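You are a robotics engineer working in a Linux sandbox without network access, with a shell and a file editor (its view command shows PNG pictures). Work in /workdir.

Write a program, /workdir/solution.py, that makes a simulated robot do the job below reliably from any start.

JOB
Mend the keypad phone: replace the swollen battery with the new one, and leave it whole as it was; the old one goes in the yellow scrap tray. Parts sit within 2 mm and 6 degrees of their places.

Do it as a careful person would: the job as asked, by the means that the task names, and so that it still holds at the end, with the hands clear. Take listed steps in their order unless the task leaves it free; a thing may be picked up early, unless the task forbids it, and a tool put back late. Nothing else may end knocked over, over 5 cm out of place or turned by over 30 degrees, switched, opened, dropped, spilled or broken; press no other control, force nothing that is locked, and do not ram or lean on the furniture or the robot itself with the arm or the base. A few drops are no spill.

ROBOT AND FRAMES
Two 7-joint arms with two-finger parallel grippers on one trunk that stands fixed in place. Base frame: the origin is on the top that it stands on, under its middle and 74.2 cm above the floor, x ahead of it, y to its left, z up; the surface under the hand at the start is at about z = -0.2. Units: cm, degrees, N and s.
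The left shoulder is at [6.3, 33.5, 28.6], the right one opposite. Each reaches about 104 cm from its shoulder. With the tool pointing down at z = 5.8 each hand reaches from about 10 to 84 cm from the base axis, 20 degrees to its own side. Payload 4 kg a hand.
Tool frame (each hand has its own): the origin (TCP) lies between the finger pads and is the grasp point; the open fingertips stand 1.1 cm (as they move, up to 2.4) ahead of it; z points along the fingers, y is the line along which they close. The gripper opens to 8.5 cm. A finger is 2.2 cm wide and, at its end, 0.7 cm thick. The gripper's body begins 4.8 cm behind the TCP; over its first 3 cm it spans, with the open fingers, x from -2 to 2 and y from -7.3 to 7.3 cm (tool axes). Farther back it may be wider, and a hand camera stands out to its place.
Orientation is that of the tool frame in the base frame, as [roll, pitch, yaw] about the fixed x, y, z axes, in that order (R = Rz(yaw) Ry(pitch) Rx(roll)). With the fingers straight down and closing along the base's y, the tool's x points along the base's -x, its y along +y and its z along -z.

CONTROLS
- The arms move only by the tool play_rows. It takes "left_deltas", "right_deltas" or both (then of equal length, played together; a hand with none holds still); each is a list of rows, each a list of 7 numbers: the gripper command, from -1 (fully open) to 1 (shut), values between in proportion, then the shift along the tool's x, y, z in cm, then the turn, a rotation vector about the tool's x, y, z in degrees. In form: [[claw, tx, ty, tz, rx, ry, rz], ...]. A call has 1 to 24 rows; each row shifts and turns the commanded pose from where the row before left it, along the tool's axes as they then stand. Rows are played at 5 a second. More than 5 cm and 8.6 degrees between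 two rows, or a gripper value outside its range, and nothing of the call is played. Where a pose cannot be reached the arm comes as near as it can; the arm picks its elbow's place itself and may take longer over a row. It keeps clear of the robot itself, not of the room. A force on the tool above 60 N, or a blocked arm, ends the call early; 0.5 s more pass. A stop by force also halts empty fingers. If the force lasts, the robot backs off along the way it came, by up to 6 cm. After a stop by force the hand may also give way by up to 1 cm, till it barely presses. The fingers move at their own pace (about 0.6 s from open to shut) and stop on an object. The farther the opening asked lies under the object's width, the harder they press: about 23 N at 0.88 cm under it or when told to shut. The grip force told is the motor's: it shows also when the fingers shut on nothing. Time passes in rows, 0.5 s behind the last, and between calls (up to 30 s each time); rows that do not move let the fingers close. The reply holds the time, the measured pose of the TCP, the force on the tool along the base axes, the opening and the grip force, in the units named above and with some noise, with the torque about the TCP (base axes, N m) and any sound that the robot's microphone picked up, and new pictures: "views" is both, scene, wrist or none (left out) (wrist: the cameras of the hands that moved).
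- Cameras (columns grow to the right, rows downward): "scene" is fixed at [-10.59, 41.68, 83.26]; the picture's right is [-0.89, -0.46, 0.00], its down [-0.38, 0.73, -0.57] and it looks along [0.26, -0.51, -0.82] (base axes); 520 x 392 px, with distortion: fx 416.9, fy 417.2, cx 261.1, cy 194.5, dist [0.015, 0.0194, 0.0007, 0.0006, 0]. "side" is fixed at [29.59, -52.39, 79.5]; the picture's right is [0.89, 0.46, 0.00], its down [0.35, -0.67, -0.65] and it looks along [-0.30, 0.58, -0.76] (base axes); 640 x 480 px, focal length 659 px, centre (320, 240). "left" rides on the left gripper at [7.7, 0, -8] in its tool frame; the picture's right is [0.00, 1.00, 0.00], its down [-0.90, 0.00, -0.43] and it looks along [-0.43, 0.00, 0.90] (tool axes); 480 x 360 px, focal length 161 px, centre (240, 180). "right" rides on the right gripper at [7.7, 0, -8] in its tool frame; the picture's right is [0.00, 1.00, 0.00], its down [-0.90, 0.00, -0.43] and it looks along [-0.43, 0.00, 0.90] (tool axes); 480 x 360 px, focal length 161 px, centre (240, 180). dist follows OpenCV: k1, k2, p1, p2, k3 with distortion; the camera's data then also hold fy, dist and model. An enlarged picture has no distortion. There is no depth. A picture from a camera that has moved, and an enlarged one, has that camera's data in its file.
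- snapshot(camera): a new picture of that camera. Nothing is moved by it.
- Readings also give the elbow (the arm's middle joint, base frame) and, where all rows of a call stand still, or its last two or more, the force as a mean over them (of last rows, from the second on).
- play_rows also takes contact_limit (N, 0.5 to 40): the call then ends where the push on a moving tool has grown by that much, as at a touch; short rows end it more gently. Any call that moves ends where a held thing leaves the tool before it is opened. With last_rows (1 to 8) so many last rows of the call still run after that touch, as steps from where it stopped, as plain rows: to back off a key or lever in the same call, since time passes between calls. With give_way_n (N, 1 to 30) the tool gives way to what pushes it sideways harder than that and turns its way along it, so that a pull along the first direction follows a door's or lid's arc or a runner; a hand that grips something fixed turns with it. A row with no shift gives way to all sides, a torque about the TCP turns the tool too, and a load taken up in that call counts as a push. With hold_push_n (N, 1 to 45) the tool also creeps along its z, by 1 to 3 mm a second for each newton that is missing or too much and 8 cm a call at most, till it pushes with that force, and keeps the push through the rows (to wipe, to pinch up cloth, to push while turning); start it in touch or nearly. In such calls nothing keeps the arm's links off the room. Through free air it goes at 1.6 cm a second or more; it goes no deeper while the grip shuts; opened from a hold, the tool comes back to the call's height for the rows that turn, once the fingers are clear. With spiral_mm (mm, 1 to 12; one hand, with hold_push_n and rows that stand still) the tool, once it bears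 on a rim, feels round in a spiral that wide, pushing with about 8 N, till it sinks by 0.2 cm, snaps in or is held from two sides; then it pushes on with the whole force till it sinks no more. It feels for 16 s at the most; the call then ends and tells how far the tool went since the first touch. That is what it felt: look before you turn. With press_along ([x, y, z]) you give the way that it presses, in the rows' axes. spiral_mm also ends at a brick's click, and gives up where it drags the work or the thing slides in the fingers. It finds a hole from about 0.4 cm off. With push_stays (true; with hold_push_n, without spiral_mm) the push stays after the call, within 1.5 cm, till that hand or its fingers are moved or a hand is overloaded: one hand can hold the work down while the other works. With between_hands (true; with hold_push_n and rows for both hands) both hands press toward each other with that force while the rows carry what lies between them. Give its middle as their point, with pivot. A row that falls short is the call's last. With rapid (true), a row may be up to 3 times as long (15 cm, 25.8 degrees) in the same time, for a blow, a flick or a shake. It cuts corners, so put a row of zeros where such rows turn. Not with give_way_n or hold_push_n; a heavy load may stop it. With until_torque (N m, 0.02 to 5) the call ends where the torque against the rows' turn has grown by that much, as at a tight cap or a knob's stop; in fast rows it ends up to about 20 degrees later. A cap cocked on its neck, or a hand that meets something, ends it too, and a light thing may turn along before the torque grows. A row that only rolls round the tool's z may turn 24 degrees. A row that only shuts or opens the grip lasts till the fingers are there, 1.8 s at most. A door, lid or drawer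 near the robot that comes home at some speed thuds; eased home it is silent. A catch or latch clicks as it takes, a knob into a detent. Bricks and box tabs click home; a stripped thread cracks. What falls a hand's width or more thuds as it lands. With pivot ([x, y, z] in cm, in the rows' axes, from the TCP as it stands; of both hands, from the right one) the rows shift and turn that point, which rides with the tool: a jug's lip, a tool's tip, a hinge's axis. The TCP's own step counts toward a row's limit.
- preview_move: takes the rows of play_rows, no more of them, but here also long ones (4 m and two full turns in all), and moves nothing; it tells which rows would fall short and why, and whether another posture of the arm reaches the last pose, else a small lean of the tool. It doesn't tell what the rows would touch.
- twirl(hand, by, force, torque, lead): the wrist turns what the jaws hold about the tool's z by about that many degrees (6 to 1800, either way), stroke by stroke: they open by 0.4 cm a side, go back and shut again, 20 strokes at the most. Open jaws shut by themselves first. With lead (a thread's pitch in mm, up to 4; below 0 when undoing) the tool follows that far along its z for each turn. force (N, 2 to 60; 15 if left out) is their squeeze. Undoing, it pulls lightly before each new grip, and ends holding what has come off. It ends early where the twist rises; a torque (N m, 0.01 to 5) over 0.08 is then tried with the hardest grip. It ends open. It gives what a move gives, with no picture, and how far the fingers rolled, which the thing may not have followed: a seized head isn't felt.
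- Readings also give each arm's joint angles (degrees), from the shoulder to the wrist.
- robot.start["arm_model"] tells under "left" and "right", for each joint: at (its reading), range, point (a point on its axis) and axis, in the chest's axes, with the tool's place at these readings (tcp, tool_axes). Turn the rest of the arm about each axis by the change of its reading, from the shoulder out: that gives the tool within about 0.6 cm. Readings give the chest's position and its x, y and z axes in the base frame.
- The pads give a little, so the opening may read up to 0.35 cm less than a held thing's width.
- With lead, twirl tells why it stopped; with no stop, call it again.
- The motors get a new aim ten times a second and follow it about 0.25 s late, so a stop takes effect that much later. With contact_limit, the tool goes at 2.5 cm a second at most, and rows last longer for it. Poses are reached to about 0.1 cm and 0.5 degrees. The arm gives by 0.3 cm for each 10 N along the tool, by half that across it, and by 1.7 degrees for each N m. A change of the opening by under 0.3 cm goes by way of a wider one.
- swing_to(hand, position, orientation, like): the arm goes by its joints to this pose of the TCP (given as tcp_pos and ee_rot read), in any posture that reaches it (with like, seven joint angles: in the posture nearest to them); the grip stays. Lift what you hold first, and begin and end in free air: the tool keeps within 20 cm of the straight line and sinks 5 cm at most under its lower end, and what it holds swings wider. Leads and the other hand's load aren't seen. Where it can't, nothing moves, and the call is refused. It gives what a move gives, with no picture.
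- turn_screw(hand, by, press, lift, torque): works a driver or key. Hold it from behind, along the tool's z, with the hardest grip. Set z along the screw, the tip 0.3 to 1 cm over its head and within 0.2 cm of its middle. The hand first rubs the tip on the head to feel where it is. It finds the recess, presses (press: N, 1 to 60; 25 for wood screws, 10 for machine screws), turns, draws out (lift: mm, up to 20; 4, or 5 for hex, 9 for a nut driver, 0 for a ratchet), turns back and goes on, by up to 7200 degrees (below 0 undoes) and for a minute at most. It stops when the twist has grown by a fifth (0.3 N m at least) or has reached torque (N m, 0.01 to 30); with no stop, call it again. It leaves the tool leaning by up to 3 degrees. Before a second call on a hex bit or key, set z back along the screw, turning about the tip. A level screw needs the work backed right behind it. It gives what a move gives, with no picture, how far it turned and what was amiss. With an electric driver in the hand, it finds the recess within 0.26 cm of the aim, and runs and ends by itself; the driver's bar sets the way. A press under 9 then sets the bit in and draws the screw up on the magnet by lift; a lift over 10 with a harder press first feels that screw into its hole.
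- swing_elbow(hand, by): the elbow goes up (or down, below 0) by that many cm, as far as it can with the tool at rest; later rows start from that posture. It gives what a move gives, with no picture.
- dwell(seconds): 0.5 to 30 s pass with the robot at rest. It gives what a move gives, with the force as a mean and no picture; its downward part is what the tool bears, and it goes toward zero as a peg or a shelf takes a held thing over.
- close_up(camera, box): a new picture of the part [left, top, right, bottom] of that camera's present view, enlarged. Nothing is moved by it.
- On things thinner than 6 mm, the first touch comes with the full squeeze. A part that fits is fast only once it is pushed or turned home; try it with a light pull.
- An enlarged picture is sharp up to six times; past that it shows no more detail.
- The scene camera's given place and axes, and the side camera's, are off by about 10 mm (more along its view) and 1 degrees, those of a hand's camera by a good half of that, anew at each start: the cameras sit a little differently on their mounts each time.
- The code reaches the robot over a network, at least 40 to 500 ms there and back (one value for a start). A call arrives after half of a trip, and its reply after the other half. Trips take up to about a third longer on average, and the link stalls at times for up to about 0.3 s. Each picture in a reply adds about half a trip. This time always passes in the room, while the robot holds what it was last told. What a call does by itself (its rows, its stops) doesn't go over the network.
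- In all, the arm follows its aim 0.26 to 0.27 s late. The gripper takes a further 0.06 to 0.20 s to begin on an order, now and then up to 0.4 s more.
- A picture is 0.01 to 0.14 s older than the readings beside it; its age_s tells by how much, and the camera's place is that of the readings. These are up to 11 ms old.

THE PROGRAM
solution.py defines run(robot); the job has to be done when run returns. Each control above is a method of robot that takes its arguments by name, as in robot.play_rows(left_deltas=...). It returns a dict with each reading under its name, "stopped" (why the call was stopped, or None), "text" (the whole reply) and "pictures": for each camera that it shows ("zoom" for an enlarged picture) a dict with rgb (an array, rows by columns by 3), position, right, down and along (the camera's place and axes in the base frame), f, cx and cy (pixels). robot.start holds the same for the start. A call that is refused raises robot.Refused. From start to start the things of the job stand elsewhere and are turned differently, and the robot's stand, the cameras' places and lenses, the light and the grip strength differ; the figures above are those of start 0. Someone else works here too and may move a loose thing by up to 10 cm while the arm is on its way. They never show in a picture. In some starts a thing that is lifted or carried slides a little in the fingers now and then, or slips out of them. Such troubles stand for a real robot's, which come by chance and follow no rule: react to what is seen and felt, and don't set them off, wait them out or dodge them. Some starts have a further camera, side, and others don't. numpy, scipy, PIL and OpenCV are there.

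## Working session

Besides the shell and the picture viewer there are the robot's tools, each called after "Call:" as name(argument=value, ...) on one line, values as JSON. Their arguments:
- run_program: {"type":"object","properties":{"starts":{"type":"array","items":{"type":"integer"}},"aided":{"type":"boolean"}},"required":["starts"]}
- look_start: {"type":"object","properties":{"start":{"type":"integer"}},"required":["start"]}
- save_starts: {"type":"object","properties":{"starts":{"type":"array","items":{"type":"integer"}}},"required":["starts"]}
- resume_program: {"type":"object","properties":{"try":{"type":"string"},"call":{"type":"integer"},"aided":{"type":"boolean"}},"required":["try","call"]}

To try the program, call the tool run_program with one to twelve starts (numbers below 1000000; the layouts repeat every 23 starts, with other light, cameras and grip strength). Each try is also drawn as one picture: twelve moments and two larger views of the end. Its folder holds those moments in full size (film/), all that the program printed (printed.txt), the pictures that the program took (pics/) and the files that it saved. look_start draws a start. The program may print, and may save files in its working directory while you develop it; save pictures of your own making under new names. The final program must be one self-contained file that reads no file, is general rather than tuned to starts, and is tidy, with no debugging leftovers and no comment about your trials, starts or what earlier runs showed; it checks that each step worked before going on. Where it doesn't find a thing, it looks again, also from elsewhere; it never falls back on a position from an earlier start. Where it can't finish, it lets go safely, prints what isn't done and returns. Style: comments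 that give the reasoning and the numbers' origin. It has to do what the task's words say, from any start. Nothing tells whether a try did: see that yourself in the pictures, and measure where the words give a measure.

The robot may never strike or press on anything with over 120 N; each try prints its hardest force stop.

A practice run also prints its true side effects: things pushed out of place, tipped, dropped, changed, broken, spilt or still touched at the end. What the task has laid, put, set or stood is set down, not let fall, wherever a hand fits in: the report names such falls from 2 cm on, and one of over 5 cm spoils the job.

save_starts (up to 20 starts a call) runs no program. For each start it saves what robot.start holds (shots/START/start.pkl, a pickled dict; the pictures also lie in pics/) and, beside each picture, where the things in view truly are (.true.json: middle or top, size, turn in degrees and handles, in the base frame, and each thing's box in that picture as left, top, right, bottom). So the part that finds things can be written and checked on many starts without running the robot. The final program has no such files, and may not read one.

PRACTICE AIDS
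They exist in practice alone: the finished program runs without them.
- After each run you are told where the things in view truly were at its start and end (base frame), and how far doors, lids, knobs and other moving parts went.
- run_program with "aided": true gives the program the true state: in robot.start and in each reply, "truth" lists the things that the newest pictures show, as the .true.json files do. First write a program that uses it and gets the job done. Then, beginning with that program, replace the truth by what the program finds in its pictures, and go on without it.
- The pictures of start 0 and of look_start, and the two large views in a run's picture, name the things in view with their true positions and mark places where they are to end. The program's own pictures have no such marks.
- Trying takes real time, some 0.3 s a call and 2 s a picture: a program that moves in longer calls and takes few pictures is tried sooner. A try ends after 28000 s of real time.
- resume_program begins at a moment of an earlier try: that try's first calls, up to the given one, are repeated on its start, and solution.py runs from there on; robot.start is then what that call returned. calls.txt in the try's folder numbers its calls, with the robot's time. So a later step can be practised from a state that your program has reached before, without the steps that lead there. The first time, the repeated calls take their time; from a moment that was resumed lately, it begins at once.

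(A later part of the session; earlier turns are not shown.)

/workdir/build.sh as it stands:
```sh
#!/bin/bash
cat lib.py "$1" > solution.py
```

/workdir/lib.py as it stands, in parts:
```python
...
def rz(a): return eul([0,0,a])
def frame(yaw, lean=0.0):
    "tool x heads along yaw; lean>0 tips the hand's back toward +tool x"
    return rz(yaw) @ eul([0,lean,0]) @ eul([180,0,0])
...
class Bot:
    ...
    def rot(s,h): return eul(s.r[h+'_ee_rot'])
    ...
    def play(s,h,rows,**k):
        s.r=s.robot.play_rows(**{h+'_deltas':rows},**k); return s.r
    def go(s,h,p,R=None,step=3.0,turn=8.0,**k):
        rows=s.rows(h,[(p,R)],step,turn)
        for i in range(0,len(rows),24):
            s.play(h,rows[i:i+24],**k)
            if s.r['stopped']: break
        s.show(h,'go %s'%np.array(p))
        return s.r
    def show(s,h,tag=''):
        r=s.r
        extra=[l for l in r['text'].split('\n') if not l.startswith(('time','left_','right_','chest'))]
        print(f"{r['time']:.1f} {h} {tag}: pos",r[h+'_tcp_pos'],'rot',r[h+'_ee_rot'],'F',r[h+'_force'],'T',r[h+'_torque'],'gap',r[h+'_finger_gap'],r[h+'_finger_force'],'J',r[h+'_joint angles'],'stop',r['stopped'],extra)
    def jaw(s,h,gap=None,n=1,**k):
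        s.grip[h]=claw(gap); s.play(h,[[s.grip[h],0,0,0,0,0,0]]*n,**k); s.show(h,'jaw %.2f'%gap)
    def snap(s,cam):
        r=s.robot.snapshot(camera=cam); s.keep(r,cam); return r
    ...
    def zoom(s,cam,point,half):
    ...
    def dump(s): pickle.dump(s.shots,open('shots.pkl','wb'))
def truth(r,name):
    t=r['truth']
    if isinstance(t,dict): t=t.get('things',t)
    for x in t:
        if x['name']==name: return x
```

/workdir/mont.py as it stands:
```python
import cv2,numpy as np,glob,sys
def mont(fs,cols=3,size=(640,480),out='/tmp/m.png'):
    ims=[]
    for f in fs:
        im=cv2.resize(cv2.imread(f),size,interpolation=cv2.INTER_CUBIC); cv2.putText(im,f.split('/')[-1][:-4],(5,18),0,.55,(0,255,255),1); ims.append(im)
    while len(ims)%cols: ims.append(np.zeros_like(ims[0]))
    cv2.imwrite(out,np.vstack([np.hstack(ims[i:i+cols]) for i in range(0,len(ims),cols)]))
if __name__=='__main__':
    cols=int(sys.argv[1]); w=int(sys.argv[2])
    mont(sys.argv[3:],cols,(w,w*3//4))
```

View /tmp/m.png

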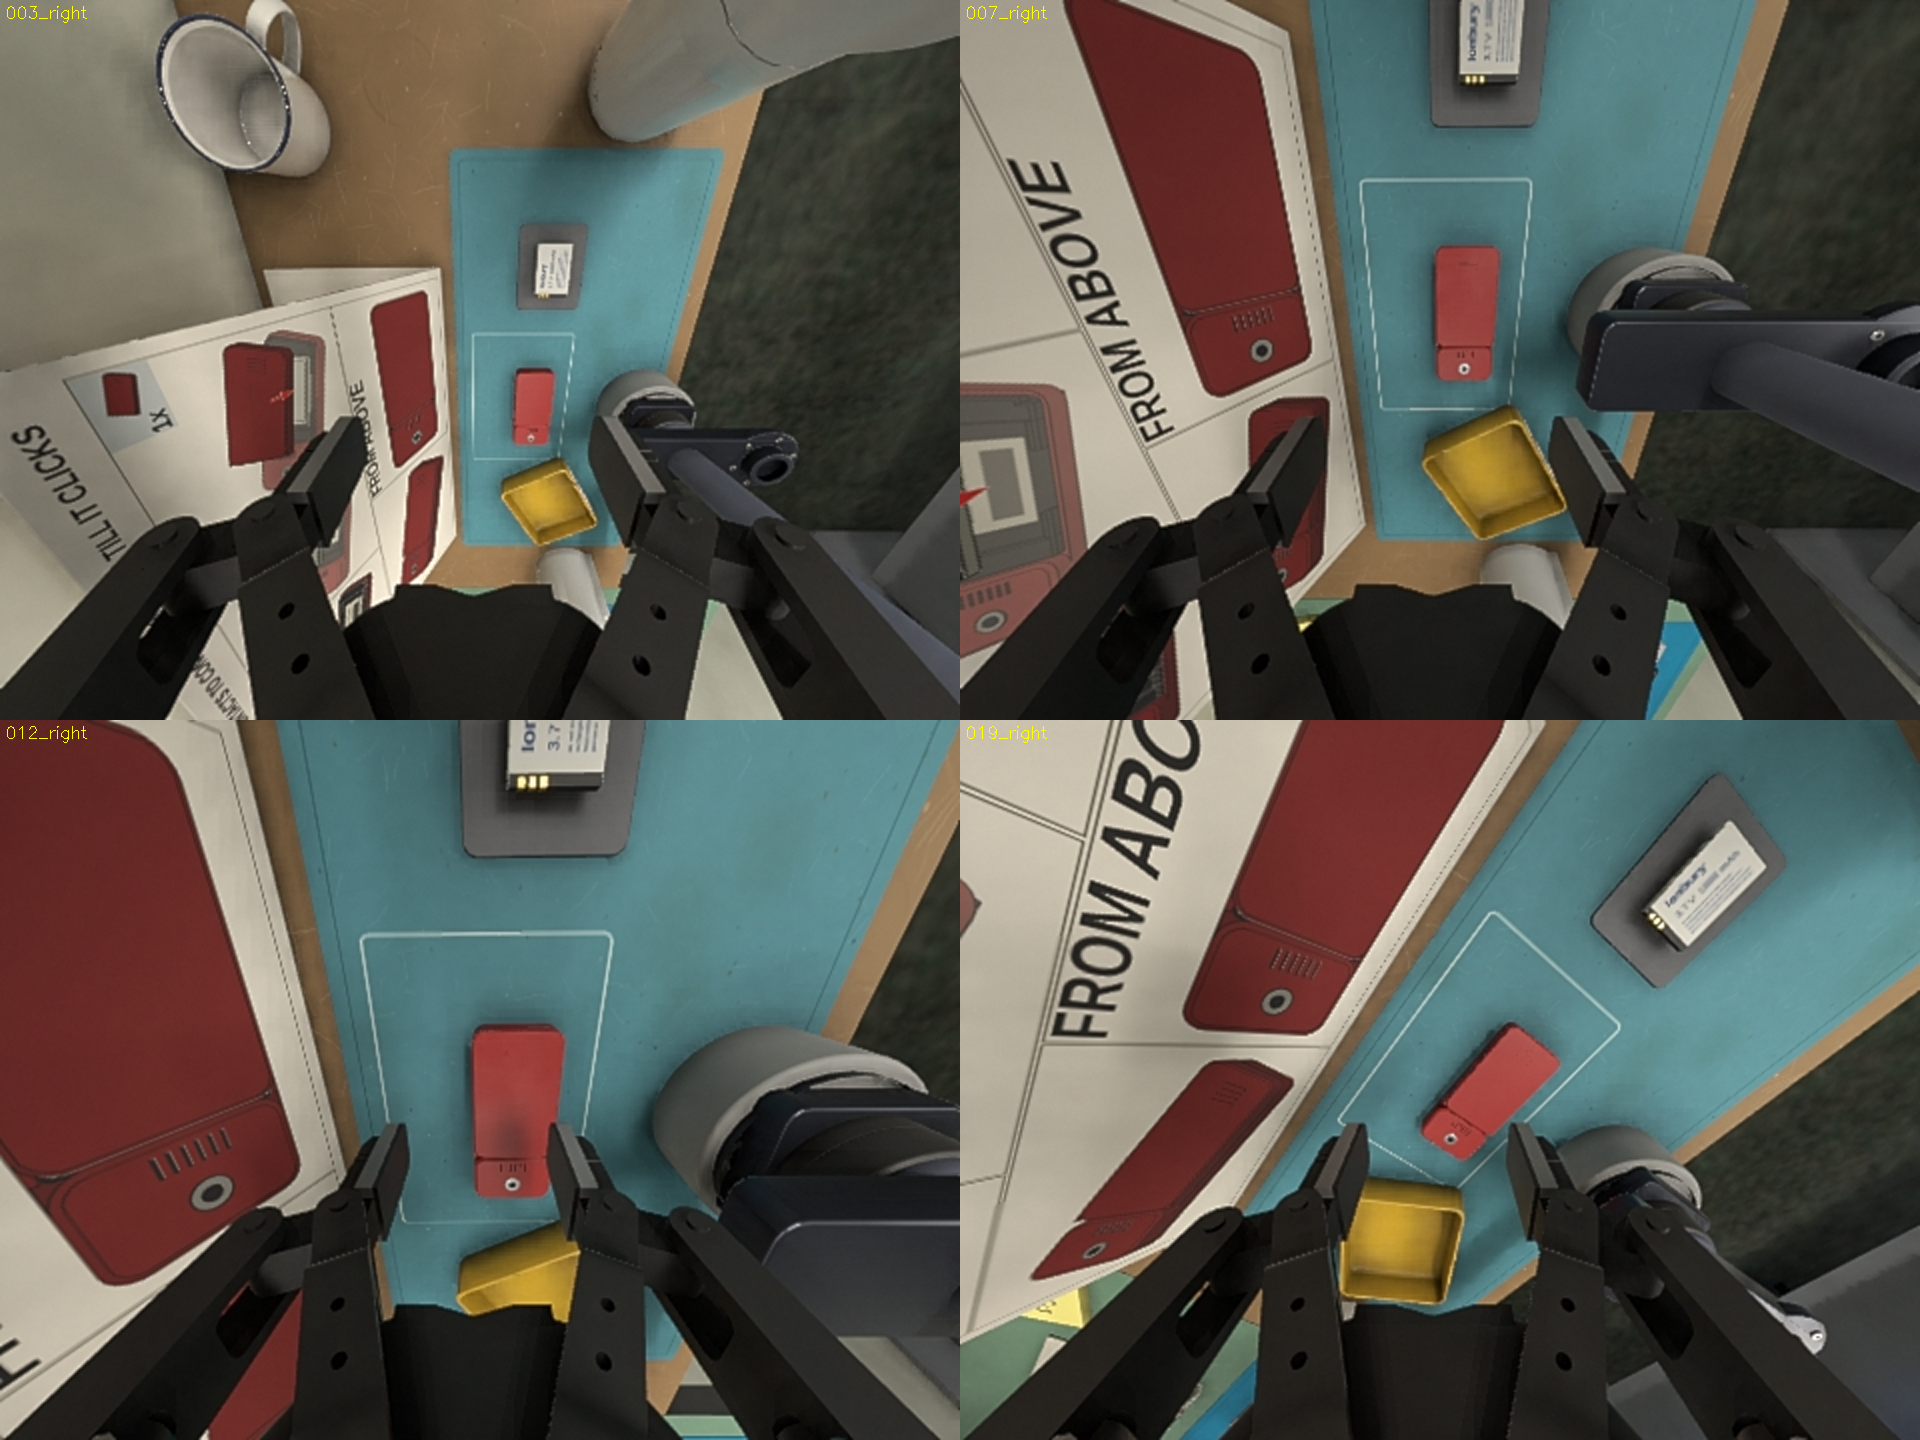

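```bash
cd /workdir; cat > tri.py <<'E'
import json,numpy as np
np.set_printoptions(precision=2,suppress=True)
def cam(f): return {k:np.array(v) if isinstance(v,list) else v for k,v in json.load(open(f)).items()}
def ray(c,u,v):
    d=c['along']+c['right']*(u-c['cx'])/c['f']+c['down']*(v-c['cy'])/c['f']; return c['position'],d/np.linalg.norm(d)
def tri(obs):
    A=np.zeros((3,3));b=np.zeros(3)
    for o,d in obs:
        P=np.eye(3)-np.outer(d,d);A+=P;b+=P@o
    x=np.linalg.solve(A,b); return x,[round(float(np.linalg.norm(np.cross(x-o,d))),2) for o,d in obs]
def onz(r,z): o,d=r; return o+d*(z-o[2])/d[2]
if __name__=='__main__':
    P='runs/005_start1/pics/'
    c3,c7,c12=[cam(P+f'{n}_right.json') for n in('003','007','012')]
    z6=cam('runs/004_start1/pics/006_zoom.json'); k=520/640
    z5=cam('runs/003_start0/pics/005_zoom.json')
    print('plate -y corner',tri([ray(c7,(1592-960)/2,318/2),ray(c12,752/2,(1225-720)/2),ray(z6,(1703-1280)*k,(610-480)*k),ray(z5,(972-640)*k,(695-480)*k)]))
    print('plate +y corner',tri([ray(c7,(1585-960)/2,405/2),ray(z6,(1645-1280)*k,(553-480)*k),ray(z5,(940-640)*k,(765-480)*k)]))
    print('post foot',tri([ray(c7,(1740-960)/2,365/2),ray(z6,(1540-1280)*k,(660-480)*k),ray(z5,(1080-640)*k,(780-480)*k)]))
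    print('pedestal',onz(ray(c7,(1567-960)/2,312/2),0),onz(ray(c12,653/2,(1125-720)/2),0))
    print('wall',onz(ray(c3,228/2,175/2),-.2),onz(ray(c3,260/2,300/2),-.2))
    print('leaflet',onz(ray(c3,440/2,270/2),-.2),onz(ray(c3,457/2,535/2),-.2),onz(ray(c3,265/2,270/2),-.2))
    print('mat',onz(ray(c3,451/2,150/2),0),onz(ray(c3,724/2,150/2),0),onz(ray(c3,463/2,545/2),0))
    print('rect',[onz(ray(c7,(u-960)/2,v/2),0) for u,v in((1360,180),(1532,179),(1381,409),(1512,409))])
    print('pad',[onz(ray(c3,u/2,v/2),0.3) for u,v in((519,224),(588,224),(516,309),(577,309))])
    print('phone',[onz(ray(c7,(u-960)/2,v/2),1.7) for u,v in((1436,247),(1502,247),(1437,381),(1491,381))])
E
python3 tri.py;  python3 mont.py 2 900 runs/005_start1/pics/{015,005}_side.png shots/{8,20}/pics/000_side.png
```

```text
plate -y corner (array([ 8.11, -2.6 ,  9.52]), [0.31, 0.57, 0.98, 0.38])
plate +y corner (array([7.91, 2.07, 9.46]), [0.81, 1.19, 0.65])
post foot (array([ 0.31, -0.38,  9.5 ]), [0.77, 0.89, 0.39])
pedestal [5.23 0.21 0.  ] [5.12 1.16 0.  ]
wall [ 43.92 -25.3   -0.2 ] [ 44.42 -13.23  -0.2 ]
leaflet [ 24.26 -16.49  -0.2 ] [23.71 25.81 -0.2 ] [ 42.93 -16.48  -0.2 ]
mat [ 22.66 -27.3    0.  ] [ -2.45 -27.33   0.  ] [22.77 28.01  0.  ]
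rect [array([20.83, -9.06,  0.  ]), array([ 9.17, -9.11,  0.  ]), array([20.87,  9.45,  0.  ]), array([8.76, 9.48, 0.  ])]
pad [array([ 16.12, -21.05,   0.3 ]), array([  9.25, -21.06,   0.3 ]), array([ 15.99, -12.35,   0.3 ]), array([  9.21, -12.35,   0.3 ])]
phone [array([15.69, -4.92,  1.7 ]), array([11.16, -4.92,  1.7 ]), array([15.67,  5.56,  1.7 ]), array([11.21,  5.57,  1.7 ])]
```

View /tmp/m.png

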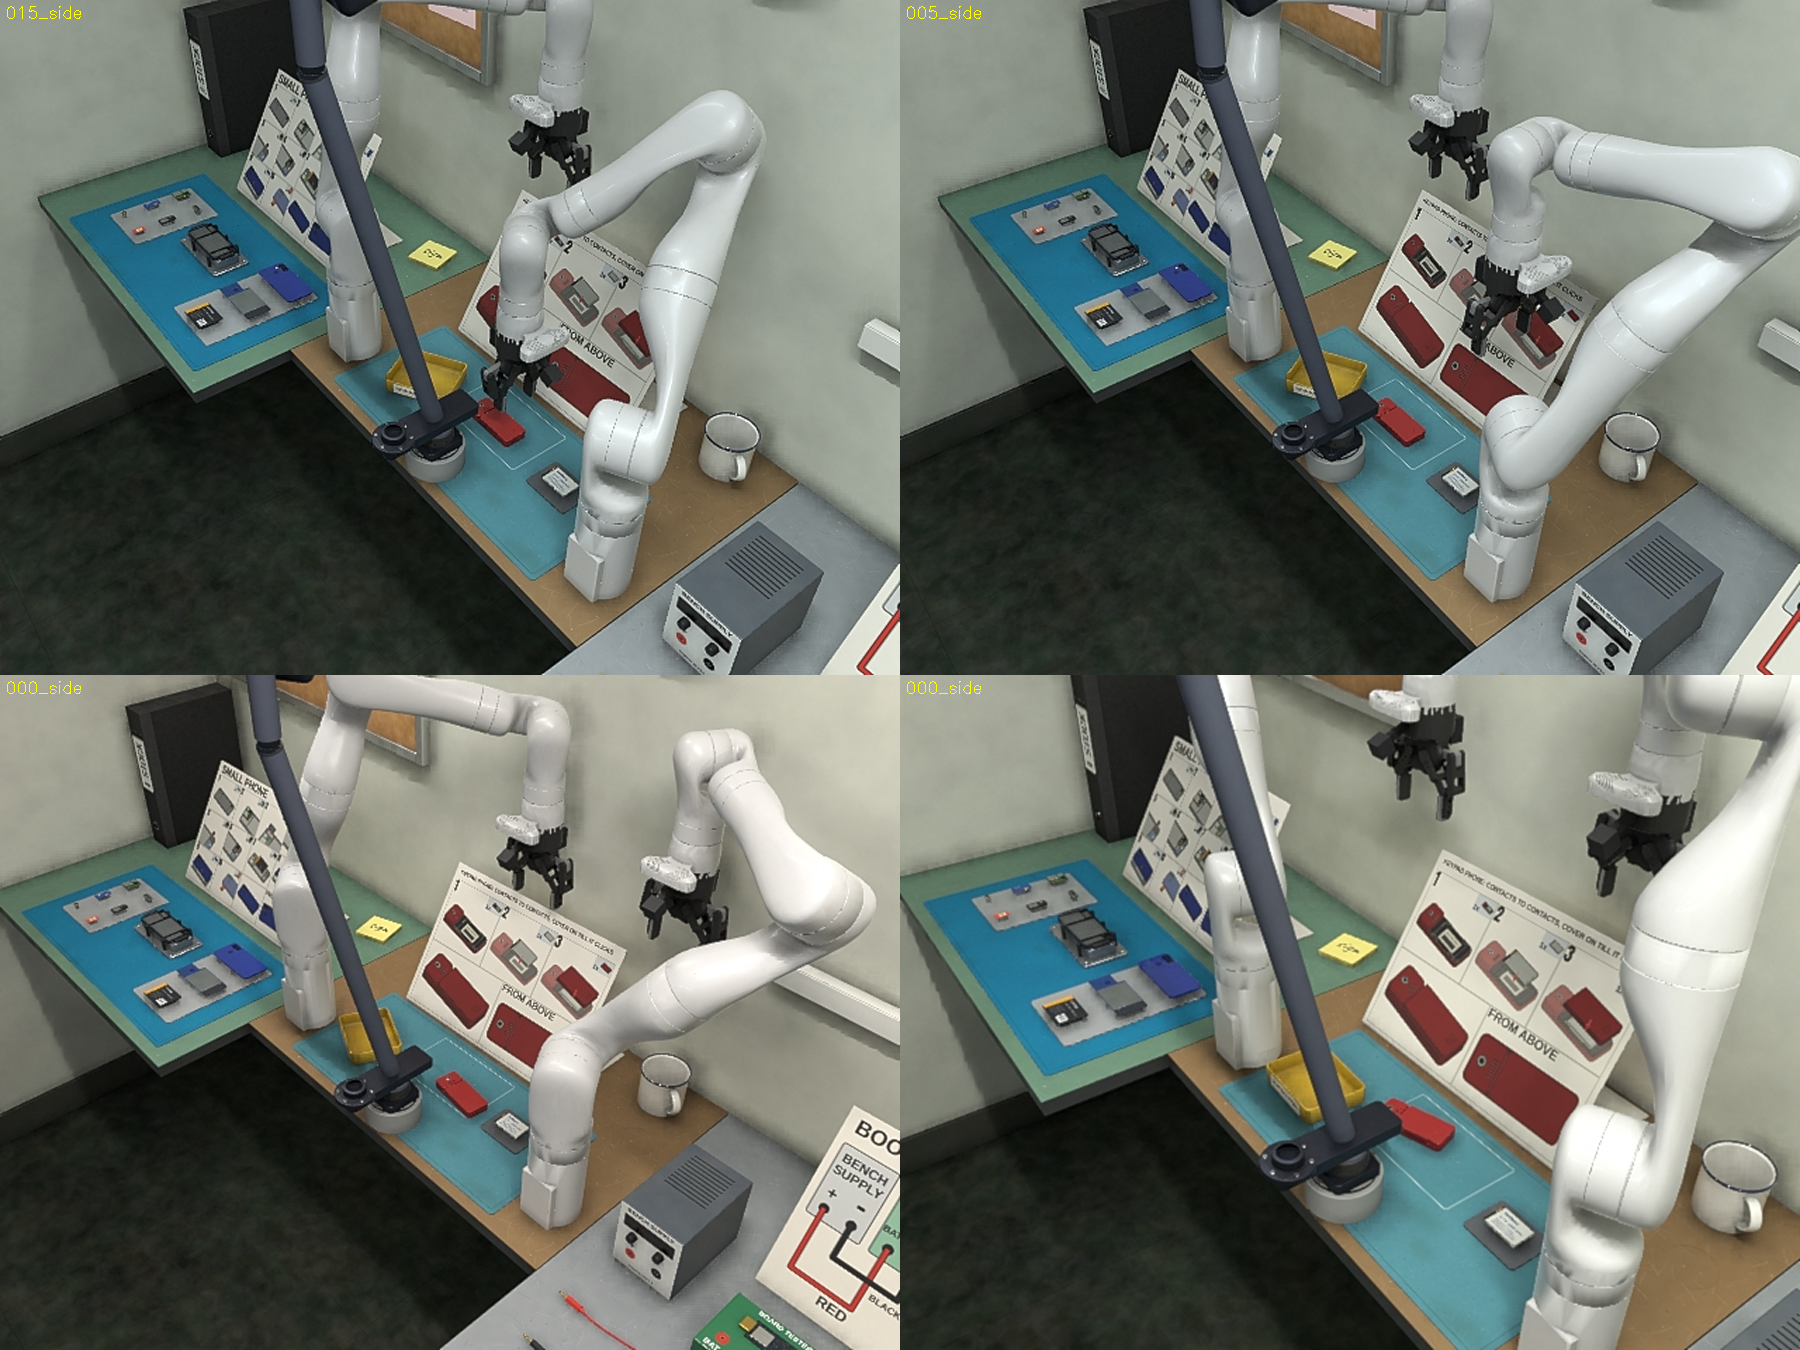

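```bash
cd /workdir; cat >> lib.py <<'E'
def frame2(yaw, head=0.0, lean=0.0):
    "tool x heads along yaw, then the hand's back is tipped by lean toward head"
    return Rot.from_rotvec(rz(head+90)[:,0]*lean,degrees=True).as_matrix()@frame(yaw)
def fk(m,q,chest=np.array([0,0,28.58])):
    R=np.eye(3); t=np.zeros(3); pts=[]; axs=[]
    for i in range(7):
        p=R@np.array(m['point'][i])+t; a=R@np.array(m['axis'][i]); a/=np.linalg.norm(a)
        pts.append(p+chest); axs.append(a)
        Q=Rot.from_rotvec(a*np.radians(q[i]-m['at'][i])).as_matrix()
        R=Q@R; t=Q@(t-p)+p
    return R@np.array(m['tcp'])+t+chest, R@np.array(m['tool_axes']).T, np.array(pts), np.array(axs)
def ik(m,p,R,q0,j3=0.0):
    q=np.array(q0,float)
    for it in range(100):
        P,Q,pts,ax=fk(m,q)
        e=np.r_[p-P,30*Rot.from_matrix(R@Q.T).as_rotvec(),10*np.radians(j3-q[2])]
        J=np.vstack([np.cross(ax,P-pts).T,30*ax.T,[0,0,10,0,0,0,0]])
        d=np.degrees(np.linalg.solve(J.T@J+1*np.eye(7),J.T@e)); q+=d*min(1,20/np.abs(d).max())
        if np.abs(d).max()<.01: break
    return (q+180)%360-180, np.linalg.norm(e)
def like(robot_start,h,p,R,j3=0.0):
    m=robot_start['arm_model'][h]; w=np.array(p)-31*R[:,2]-[6,33 if h=='left' else -33,0]
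    az=np.degrees(np.arctan2(w[1],w[0])); yaw=np.degrees(np.arctan2(R[1,0],R[0,0])); sg=-1 if h=='left' else 1
    return ik(m,np.array(p,float),R,[sg*az,20,0,100,0,60,sg*(yaw-az)],j3)
def swing(b,h,p,R,j3=0.0):
    q,e=like(b.robot.start,h,p,R,j3); print('like',q,e)
    b.r=b.robot.swing_to(hand=h,position=[float(v) for v in p],orientation=[float(v) for v in Rot.from_matrix(R).as_euler('xyz',degrees=True)],like=[float(v) for v in np.clip(q,-170,170)]); b.show(h,'swing')
E
sed -i "s/extra=\[l for l in r\['text'\].split('\\\\n') if not l.startswith(('time','left_','right_','chest'))\]/extra=[l for l in r['text'].split('\\\\n') if not l.startswith(('time','left_','right_','chest','left joints','right joints','stops so','stopped in'))]/" lib.py
python3 - <<'E'
import re
s=open('/workdir/lib.py').read()
s=s.replace("""print(f"{r['time']:.1f} {h} {tag}: pos",r[h+'_tcp_pos'],'rot',r[h+'_ee_rot'],'F',r[h+'_force'],'T',r[h+'_torque'],'gap',r[h+'_finger_gap'],r[h+'_finger_force'],'J',r[h+'_joint angles'],'stop',r['stopped'],extra)""",
"""print(f"{r['time']:.1f} {h[0]} {tag}:",*r[h+'_tcp_pos'],'|',*r[h+'_ee_rot'],'|F',*r[h+'_force'],'|gap',r[h+'_finger_gap'],r[h+'_finger_force'],*(['|J']+[int(v) for v in r[h+'_joint angles']] if tag[:2] in('go','sw') else []),(r['stopped'] or '')[:150],*extra)""")
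s=s.replace("s.show(h,'go %s'%np.array(p))","s.show(h,'go')")
open('/workdir/lib.py','w').write(s)
E
cat > e2.py <<'E'
def run(robot):
    b=Bot(robot)
    ph=truth(robot.start,'red keypad phone'); c=np.array(ph['centre']); c[2]=0; yaw=ph['yaw']
    ax=rz(yaw)[:,0]; Z=np.array([0,0,1.])
    R=frame(yaw)
    b.go('right',[24,-10,30]); 
    swing(b,'right',[19,-8,15],R)
    for g in (0,3.4,4.6,5.6,8.5):
        b.jaw('right',g)
        b.go('right',[19,-8,2.9 if g<8 else 1.7],R)
        b.go('right',[19,-8,0.5],R,step=0.1,contact_limit=3)
        b.r=robot.dwell(seconds=0.5); b.show('right','dwell')
        b.go('right',[19,-8,4],R)
    b.jaw('right',5.6)
    b.go('right',[19,-8,6],R)
    b.go('right',c+ax*2+Z*6,R)
    b.jaw('left',0)
    L=frame2(180,yaw+180,32)
    hold=c-ax*4.0+Z*1.7
    b.go('left',[27,19,28])
    swing(b,'left',hold-L[:,2]*2.4+Z*8-ax*5,L)
    b.go('left',hold-L[:,2]*2.4+Z*1.5,L)
    b.snap('scene'); b.snap('side'); b.snap('left'); b.snap('right')
    b.dump()
E
./build.sh e2.py
```

```text
(no output)
```

Call:
run_program(starts=[3], aided=true)

```text
start 3: the program ran to its end; ended at 60 s after 38 calls; force stops 0; side effects: none; picture: runs/006_start3/film.png
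truly, at the start (base frame, cm): red keypad phone middle [17.3, 2.4, 0.9], turned -125.0 degrees; new battery middle [12.5, -17.0, 1.5], turned -90.0 degrees; battery cover middle [16.4, 1.1, 1.3], turned -125.0 degrees; scrap top [9.6, 18.7, 0.4], turned -116.0 degrees; leaflet middle [34.1, 0.0, 13.1], turned -90.0 degrees; enamel mug middle [37.0, -31.0, 3.8], turned -125.0 degrees; yellow scrap tray middle [9.6, 18.7, 1.5], turned -116.0 degrees; sticky notes middle [35.0, 48.0, 0.3], turned -73.0 degrees
truly, at the end (base frame, cm): red keypad phone middle [17.3, 2.4, 0.9], turned -125.0 degrees; new battery middle [12.5, -17.0, 1.5], turned -90.0 degrees; battery cover middle [16.4, 1.1, 1.3], turned -125.0 degrees; scrap top [9.6, 18.7, 0.4], turned -116.0 degrees; leaflet middle [34.1, 0.0, 13.1], turned -90.0 degrees; yellow scrap tray middle [9.6, 18.7, 1.5], turned -116.0 degrees; enamel mug middle [37.0, -31.0, 3.8], turned -125.0 degrees; sticky notes middle [35.0, 48.0, 0.3], turned -73.0 degrees
 
21.9 r go: 19.05 -7.96 2.17 | -179.9 -0.1 -125.0 |F 0.7 -0.5 0.4 |gap 4.57 0.1 |J 56 33 -7 136 21 11 150 stopped in row 9 (right hand): the force on the tool changed by as much as was asked; the commanded pose now lies on the row's line, as far along as t
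23.0 r dwell: 19.04 -7.97 2.17 | -179.9 -0.1 -125.0 |F -0.1 0.9 -0.1 |gap 4.57 0.1 
23.8 r go: 19.02 -8.15 4.06 | -179.9 -0.1 -125.0 |F 0.0 -0.5 0.0 |gap 4.57 0.0 |J 53 29 -11 136 20 15 151 
24.7 r jaw 5.60: 19.02 -8.15 4.06 | -179.9 -0.1 -125.0 |F 0.2 0.0 -0.5 |gap 5.58 0.0 
25.5 r go: 18.98 -8.03 2.89 | 179.6 -0.1 -125.0 |F 0.1 0.4 0.4 |gap 5.58 0.0 |J 54 31 -9 136 21 12 150 
28.4 r go: 19.14 -7.81 1.97 | 179.9 0.0 -125.0 |F -0.1 0.5 0.6 |gap 5.58 0.1 |J 56 33 -7 136 22 10 149 stopped in row 11 (right hand): the force on the tool changed by as much as was asked; the commanded pose now lies on the row's line, as far along as 
29.4 r dwell: 19.14 -7.82 1.97 | 179.8 0.0 -125.0 |F -0.4 -0.1 0.1 |gap 5.58 0.5 
30.2 r go: 18.85 -8.01 4.11 | -179.6 0.0 -125.0 |F 0.4 0.0 0.7 |gap 5.58 0.1 |J 54 29 -11 136 21 15 149 
31.4 r jaw 8.50: 18.84 -8.01 4.09 | -179.7 0.0 -125.0 |F 0.0 0.0 -0.1 |gap 8.48 0.0 
32.2 r go: 19.06 -7.93 1.51 | 179.8 -0.1 -125.0 |F -0.1 0.4 0.3 |gap 8.48 0.0 |J 56 34 -7 137 24 9 148 
34.4 r go: 18.92 -8.09 1.09 | 179.9 0.0 -125.0 |F -0.2 0.4 1.2 |gap 8.48 0.0 |J 57 34 -6 137 24 8 147 stopped in row 8 (right hand): the force on the tool changed by as much as was asked; the commanded pose now lies on the row's line, as far along as t
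35.5 r dwell: 19.0 -8.01 1.11 | 179.9 0.0 -125.0 |F -0.4 0.3 -0.2 |gap 8.48 0.1 
36.2 r go: 19.14 -8.01 4.02 | 179.9 0.1 -125.0 |F -0.6 0.4 0.6 |gap 8.48 0.0 |J 52 29 -12 136 23 15 149 
37.2 r jaw 5.60: 19.1 -8.01 4.02 | 179.9 0.0 -125.0 |F 0.1 -0.3 -0.2 |gap 5.6 0.2 
38.0 r go: 18.85 -8.1 6.01 | 179.9 0.1 -125.0 |F 0.2 -0.3 0.4 |gap 5.6 0.1 |J 49 26 -16 135 21 20 150 
39.5 r go: 16.14 0.97 5.89 | -179.7 -0.1 -125.0 |F 0.3 -1.2 -0.3 |gap 5.6 0.0 |J 61 31 -15 122 18 28 143 
40.9 l jaw 0.00: 32.6 18.73 29.42 | -180.0 0.0 180.0 |F -0.2 -0.4 0.1 |gap 0.0 32.9 
41.9 l go: 27.02 18.85 28.15 | -180.0 0.1 179.9 |F 0.5 0.1 0.5 |gap 0.0 32.6 |J 20 -5 -12 116 -1 68 148 
like [  17.938   23.18    -0.     135.541  -48.224   42.794 -155.708] 0.0013562272187411333
57.9 l swing: 23.19 10.81 11.76 | -153.1 -17.6 175.6 |F 0.3 0.2 0.7 |gap 0.0 32.0 |J 19 23 1 135 -48 43 -155 
59.2 l go: 20.22 6.67 5.29 | -152.4 -17.8 175.6 |F -0.1 -0.2 0.2 |gap 0.0 33.1 |J 20 36 -9 139 -74 27 -135
```

```bash
cd /workdir; d=$(ls -d runs/* | tail -1); head -n 22 $d/printed.txt; tail -n 6 $d/calls.txt; python3 mont.py 2 700 $(ls $d/pics/*.png | grep -v /000_)
```

```text
1.6 r go: 23.86 -9.83 29.91 | -180.0 0.2 180.0 |F -0.1 -0.1 -0.3 |gap 8.54 0.1 |J 22 0 -29 108 0 71 128 
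like [ 62.241  10.744   0.    128.953   0.002  40.309 172.76 ] 0.0005343290198890403
4.6 r swing: 18.99 -8.03 14.96 | -179.8 -0.2 -125.0 |F 0.1 -0.1 0.2 |gap 8.54 0.1 |J 60 10 -2 128 0 40 171 
6.0 r jaw 0.00: 18.98 -8.03 14.96 | -179.8 -0.2 -125.0 |F -0.2 0.7 0.0 |gap 0.02 30.8 
7.7 r go: 18.87 -8.22 2.87 | 179.8 0.2 -125.0 |F -0.2 0.0 -0.4 |gap 0.02 31.0 |J 55 31 -8 137 19 11 152 
10.0 r go: 19.06 -7.92 2.39 | 179.8 0.2 -125.0 |F 0.6 -0.9 -0.2 |gap 0.02 30.5 |J 56 32 -7 137 20 11 152 stopped in row 8 (right hand): the force on the tool changed by as much as was asked; the commanded pose now lies on the row's line, as far along as t
11.0 r dwell: 19.06 -7.92 2.4 | 179.8 0.2 -125.0 |F -0.1 -0.8 0.7 |gap 0.02 30.3 
11.9 r go: 18.93 -8.08 4.1 | -179.9 -0.1 -125.0 |F -0.4 0.4 -0.1 |gap 0.02 30.6 |J 54 29 -10 136 19 15 153 
13.1 r jaw 3.40: 18.92 -8.08 4.09 | -179.9 -0.1 -125.0 |F 1.0 0.5 -1.4 |gap 3.41 0.1 
13.9 r go: 18.95 -8.07 2.84 | -179.9 -0.2 -124.9 |F 0.1 1.1 -0.4 |gap 3.41 0.0 |J 56 31 -8 136 20 12 151 
15.9 r go: 19.15 -7.87 2.33 | -179.9 -0.1 -125.0 |F -1.0 -0.5 0.1 |gap 3.41 0.0 |J 56 32 -7 136 21 11 151 stopped in row 7 (right hand): the force on the tool changed by as much as was asked; the commanded pose now lies on the row's line, as far along as t
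17.0 r dwell: 19.15 -7.87 2.33 | -179.9 -0.1 -125.0 |F 0.1 0.9 0.0 |gap 3.41 0.1 
17.8 r go: 18.88 -8.08 3.98 | -179.9 0.0 -125.0 |F -0.1 0.8 -0.3 |gap 3.41 0.1 |J 54 29 -10 136 20 15 151 
18.8 r jaw 4.60: 18.87 -8.09 3.95 | -179.9 0.4 -125.0 |F 1.0 -0.1 -0.5 |gap 4.57 0.1 
19.5 r go: 18.91 -7.92 2.96 | 179.6 -0.1 -125.0 |F 0.0 -0.2 0.6 |gap 4.57 0.1 |J 54 31 -9 136 20 12 151 
21.9 r go: 19.05 -7.96 2.17 | -179.9 -0.1 -125.0 |F 0.7 -0.5 0.4 |gap 4.57 0.1 |J 56 33 -7 136 21 11 150 stopped in row 9 (right hand): the force on the tool changed by as much as was asked; the commanded pose now lies on the row's line, as far along as t
23.0 r dwell: 19.04 -7.97 2.17 | -179.9 -0.1 -125.0 |F -0.1 0.9 -0.1 |gap 4.57 0.1 
23.8 r go: 19.02 -8.15 4.06 | -179.9 -0.1 -125.0 |F 0.0 -0.5 0.0 |gap 4.57 0.0 |J 53 29 -11 136 20 15 151 
24.7 r jaw 5.60: 19.02 -8.15 4.06 | -179.9 -0.1 -125.0 |F 0.2 0.0 -0.5 |gap 5.58 0.0 
25.5 r go: 18.98 -8.03 2.89 | 179.6 -0.1 -125.0 |F 0.1 0.4 0.4 |gap 5.58 0.0 |J 54 31 -9 136 21 12 150 
28.4 r go: 19.14 -7.81 1.97 | 179.9 0.0 -125.0 |F -0.1 0.5 0.6 |gap 5.58 0.1 |J 56 33 -7 136 22 10 149 stopped in row 11 (right hand): the force on the tool changed by as much as was asked; the commanded pose now lies on the row's line, as far along as 
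29.4 r dwell: 19.14 -7.82 1.97 | 179.8 0.0 -125.0 |F -0.4 -0.1 0.1 |gap 5.58 0.5 
33 57.9 s swing_to
34 59.2 s play_rows
35 59.3 s snapshot
36 59.4 s snapshot
37 59.5 s snapshot
38 59.6 s snapshot
```

View /tmp/m.png

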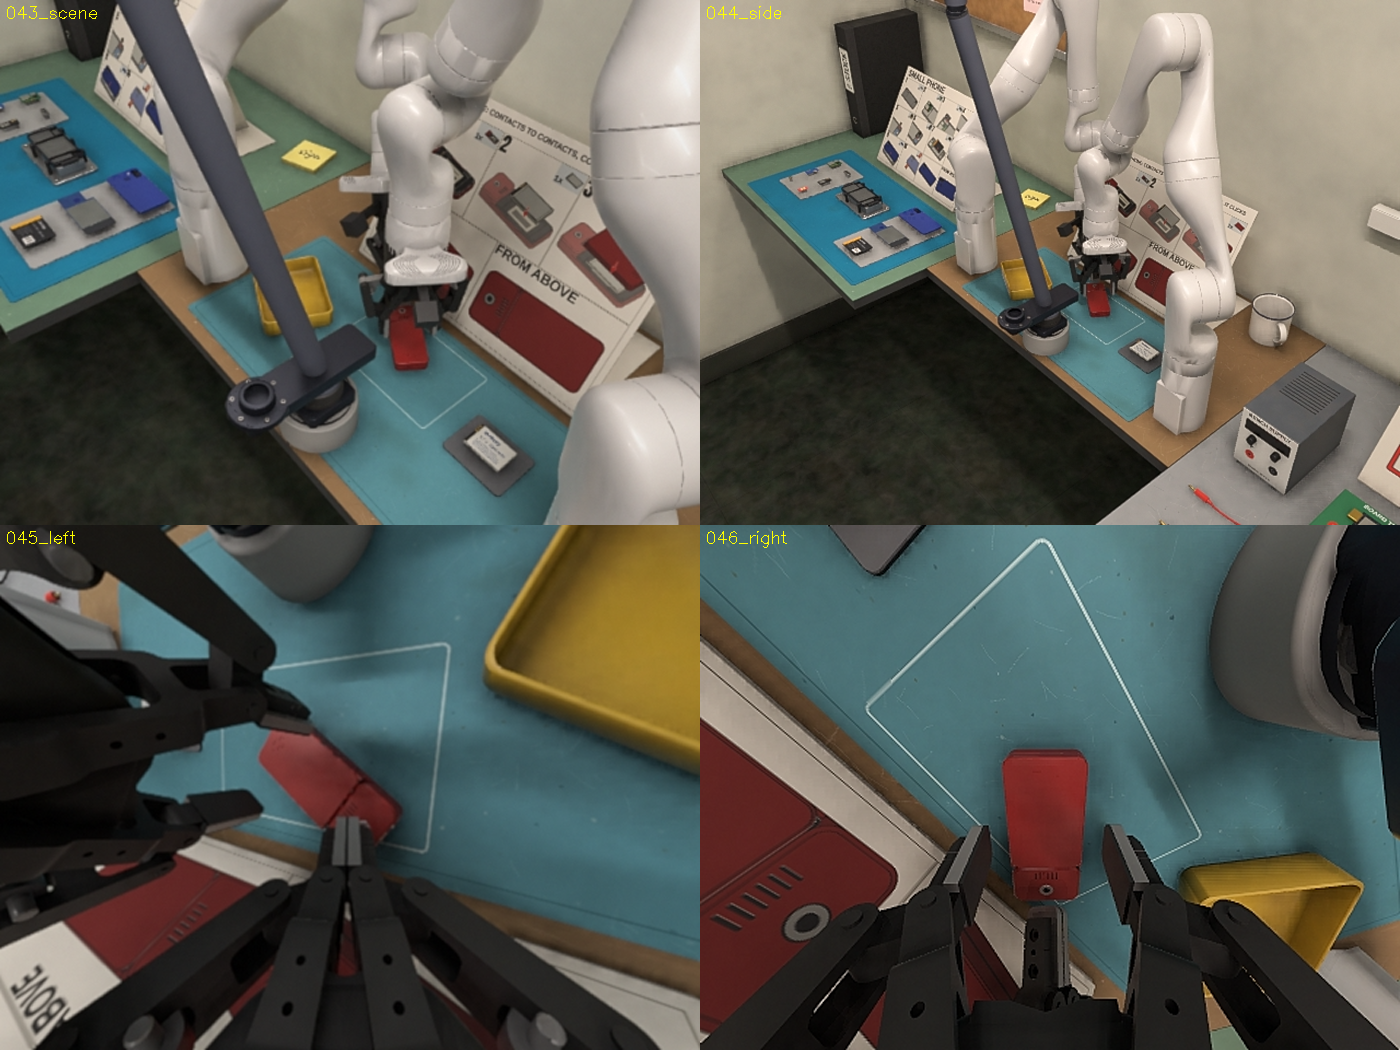

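```bash
cd /workdir; cat >> lib.py <<'E'
def rel(b,h,d,n=1,**k):
    R=b.rot(h); row=[b.grip[h],*[float(v) for v in R.T@np.array(d,float)/n],0,0,0]
    return b.play(h,[row]*n,**k)
def tr(r):
    return [(t['name'][:12],t['centre'],t['yaw'],t['tilt'],t['size']) for t in r['truth'] if 'batter' in t['name'] or 'phone' in t['name']]
E
cat > e3.py <<'E'
def run(robot):
    b=Bot(robot); b.grip['left']=1.0
    c=np.array([17.3,2.4,0]); yaw=-125
    ax=rz(yaw)[:,0]; Z=np.array([0,0,1.])
    R=frame(yaw)
    L=frame2(180,yaw+180,32)
    hold=c-ax*3.7+Z*1.7
    b.go('left',hold-L[:,2]*2.4+Z*1.0,L)
    b.go('right',c+ax*1.6+Z*3.2,R)
    b.go('right',c+ax*1.6+Z*3.2,R)
    b.play('left',[[1,0,0,0,0,0,0]]*10,hold_push_n=15,push_stays=True,press_along=[float(v) for v in L.T@-Z]); b.show('left','push')
    b.jaw('right',3.6,2)
    r=b.snap('right'); print(tr(r))
    for i in range(14):
        rel(b,'right',[0,0,.1]); b.show('right','pull'); print('    L',b.r['left_force'],b.r['left_tcp_pos'],b.r['right_torque'])
    r=b.snap('right'); print(tr(r)); b.zoom('left',c,6); b.zoom('right',c,7); b.zoom('side',c,8) if 0 else 0
    b.dump()
E
./build.sh e3.py
```

```text
(no output)
```

Call:
resume_program(try="runs/006_start3", call=34, aided=true)

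```text
start 3: the program ran to its end; ended at 77 s after 23 calls; force stops 0; side effects: kp door is still touched; picture: runs/007_start3/film.png
truly, at the start (base frame, cm): red keypad phone middle [17.3, 2.4, 0.9], turned -125.0 degrees; new battery middle [12.5, -17.0, 1.5], turned -90.0 degrees; battery cover middle [16.4, 1.1, 1.3], turned -125.0 degrees; scrap top [9.6, 18.7, 0.4], turned -116.0 degrees; leaflet middle [34.1, 0.0, 13.1], turned -90.0 degrees; enamel mug middle [37.0, -31.0, 3.8], turned -125.0 degrees; yellow scrap tray middle [9.6, 18.7, 1.5], turned -116.0 degrees; sticky notes middle [35.0, 48.0, 0.3], turned -73.0 degrees
truly, at the end (base frame, cm): red keypad phone middle [17.2, -0.2, 0.9], turned -113.0 degrees; new battery middle [12.5, -17.0, 1.5], turned -90.0 degrees; battery cover middle [16.0, 0.9, 2.5], turned -125.0 degrees; swollen battery middle [16.6, -1.6, 1.2], turned -113.0 degrees; scrap top [9.6, 18.7, 0.4], turned -116.0 degrees; leaflet middle [34.1, 0.0, 13.1], turned -90.0 degrees; yellow scrap tray middle [9.6, 18.7, 1.5], turned -116.0 degrees; enamel mug middle [37.0, -31.0, 3.8], turned -125.0 degrees; sticky notes middle [35.0, 48.0, 0.3], turned -73.0 degrees
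 0.0 |gap 4.67 40.2 
[('red keypad p', [17.2, 2.0, 0.8], -127.0, 0, [10.8, 4.6, 1.7]), ('new battery', [12.5, -17.0, 1.5], -90.0, 0, [5.3, 3.4, 0.6]), ('battery cove', [16.2, 0.7, 1.3], -127.0, 0, [7.6, 4.6, 0.8])]
65.6 r pull: 16.32 1.13 3.36 | -179.7 0.0 -125.2 |F 1.3 -2.1 1.1 |gap 4.67 40.4  heard: pop
    L [-2.2, 6.1, 15.7] [20.06, 6.72, 4.22] [-0.06, -0.11, -0.1]
66.4 r pull: 16.27 1.14 3.49 | -179.8 0.0 -125.0 |F -0.1 -0.1 -0.7 |gap 4.67 40.2 
    L [-2.3, 0.1, 4.5] [20.1, 6.73, 4.23] [-0.02, -0.02, 0.0]
67.2 r pull: 16.26 1.14 3.53 | -179.8 0.0 -125.0 |F -0.4 -0.6 -0.6 |gap 4.67 40.4 
    L [-1.7, 2.3, 8.7] [20.12, 6.69, 4.22] [-0.05, -0.03, -0.04]
68.0 r pull: 16.21 1.24 3.74 | -179.8 0.1 -125.0 |F -0.5 -0.5 0.1 |gap 4.67 40.1 
    L [-2.1, 1.5, 10.3] [20.12, 6.68, 4.22] [0.0, -0.01, 0.01]
68.7 r pull: 16.2 1.2 3.72 | -179.8 0.0 -125.0 |F -0.1 -0.6 -0.4 |gap 4.67 40.0 
    L [1.1, 7.3, 18.3] [20.13, 6.72, 4.19] [-0.06, -0.04, -0.02]
69.6 r pull: 16.13 1.23 3.85 | -179.8 0.0 -125.0 |F -0.3 -1.1 0.6 |gap 4.67 40.2 
    L [-1.5, 1.7, 5.3] [20.17, 6.74, 4.12] [-0.01, -0.06, -0.05]
70.4 r pull: 16.17 1.26 3.92 | -179.8 0.0 -125.1 |F 0.3 -1.4 1.5 |gap 4.67 39.5 
    L [0.8, 5.7, 17.5] [20.16, 6.69, 4.1] [0.0, -0.01, 0.0]
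71.7 r pull: 16.18 1.39 4.02 | -179.8 0.0 -125.0 |F 0.1 -0.5 0.1 |gap 4.67 39.8 
    L [0.3, -0.2, -0.2] [20.19, 6.57, 3.02] [0.0, 0.01, -0.01]
72.5 r pull: 16.25 1.32 4.12 | -179.8 0.0 -125.0 |F -0.5 0.1 0.6 |gap 4.67 40.0 
    L [0.3, 0.8, 9.3] [20.23, 6.57, 2.53] [0.03, -0.01, 0.01]
73.3 r pull: 16.2 1.25 4.25 | -179.8 0.0 -125.0 |F 0.2 0.3 -0.4 |gap 4.67 39.5 
    L [-0.5, 1.6, 9.9] [20.23, 6.58, 2.53] [0.0, -0.01, 0.0]
74.0 r pull: 16.2 1.24 4.35 | -179.8 0.0 -125.0 |F 0.5 0.0 0.4 |gap 4.67 39.9 
    L [0.4, 0.2, 9.8] [20.23, 6.58, 2.53] [-0.01, 0.01, 0.01]
74.8 r pull: 16.19 1.26 4.46 | -179.8 0.0 -125.0 |F -0.5 -1.0 0.4 |gap 4.67 39.7 
    L [0.9, 1.5, 10.0] [20.23, 6.57, 2.53] [0.0, 0.03, 0.02]
75.6 r pull: 16.21 1.26 4.54 | -179.8 0.0 -125.0 |F 0.4 0.3 -0.2 |gap 4.62 39.3 
    L [0.7, 1.4, 9.7] [20.23, 6.57, 2.53] [0.03, -0.02, 0.0]
76.4 r pull: 16.21 1.25 4.53 | -179.8 0.0 -125.0 |F 0.2 0.1 -1.2 |gap 4.62 38.9 
    L [0.2, 1.4, 8.9] [20.23, 6.57, 2.53] [-0.02, 0.0, 0.04]
[('red keypad p', [17.2, -0.2, 0.9], -113.0, 0, [10.8, 4.6, 1.7]), ('new battery', [12.5, -17.0, 1.5], -90.0, 0, [5.3, 3.4, 0.6]), ('battery cove', [16.0, 0.9, 2.4], -125.0, 1, [7.6, 4.6, 0.8]), ('swollen batt', [16.6, -1.6, 1.2], -113.0, 0, [5.3, 3.4, 0.6])]
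```

```bash
cd /workdir; d=$(ls -d runs/* | tail -1); echo $d; head -n 16 $d/printed.txt; python3 mont.py 2 700 $(ls $d/pics/*.png | tail -n 4)
```

```text
runs/007_start3
59.2 l go: 20.19 6.55 4.73 | -152.9 -17.7 175.9 |F -1.4 -0.6 -0.8 |gap 0.0 33.1 |J 20 37 -11 139 -76 26 -134 
60.0 r go: 16.56 0.85 3.25 | -179.9 -0.1 -125.0 |F -0.8 1.2 -0.7 |gap 5.6 0.2 |J 62 35 -14 123 20 23 142 
60.8 r go: 16.36 1.16 3.22 | -179.8 0.0 -125.0 |F 0.4 -0.7 0.1 |gap 5.6 0.1 |J 62 35 -14 122 20 23 141 
63.3 l push: 20.12 6.73 4.22 | -152.3 -17.9 175.6 |F -2.9 -1.4 4.6 |gap 0.0 32.6 
64.7 r jaw 3.60: 16.46 1.03 3.23 | -179.6 0.0 -125.3 |F 1.5 -2.9 0.0 |gap 4.67 40.2 
[('red keypad p', [17.2, 2.0, 0.8], -127.0, 0, [10.8, 4.6, 1.7]), ('new battery', [12.5, -17.0, 1.5], -90.0, 0, [5.3, 3.4, 0.6]), ('battery cove', [16.2, 0.7, 1.3], -127.0, 0, [7.6, 4.6, 0.8])]
65.6 r pull: 16.32 1.13 3.36 | -179.7 0.0 -125.2 |F 1.3 -2.1 1.1 |gap 4.67 40.4  heard: pop
    L [-2.2, 6.1, 15.7] [20.06, 6.72, 4.22] [-0.06, -0.11, -0.1]
66.4 r pull: 16.27 1.14 3.49 | -179.8 0.0 -125.0 |F -0.1 -0.1 -0.7 |gap 4.67 40.2 
    L [-2.3, 0.1, 4.5] [20.1, 6.73, 4.23] [-0.02, -0.02, 0.0]
67.2 r pull: 16.26 1.14 3.53 | -179.8 0.0 -125.0 |F -0.4 -0.6 -0.6 |gap 4.67 40.4 
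    L [-1.7, 2.3, 8.7] [20.12, 6.69, 4.22] [-0.05, -0.03, -0.04]
68.0 r pull: 16.21 1.24 3.74 | -179.8 0.1 -125.0 |F -0.5 -0.5 0.1 |gap 4.67 40.1 
    L [-2.1, 1.5, 10.3] [20.12, 6.68, 4.22] [0.0, -0.01, 0.01]
68.7 r pull: 16.2 1.2 3.72 | -179.8 0.0 -125.0 |F -0.1 -0.6 -0.4 |gap 4.67 40.0 
    L [1.1, 7.3, 18.3] [20.13, 6.72, 4.19] [-0.06, -0.04, -0.02]
```

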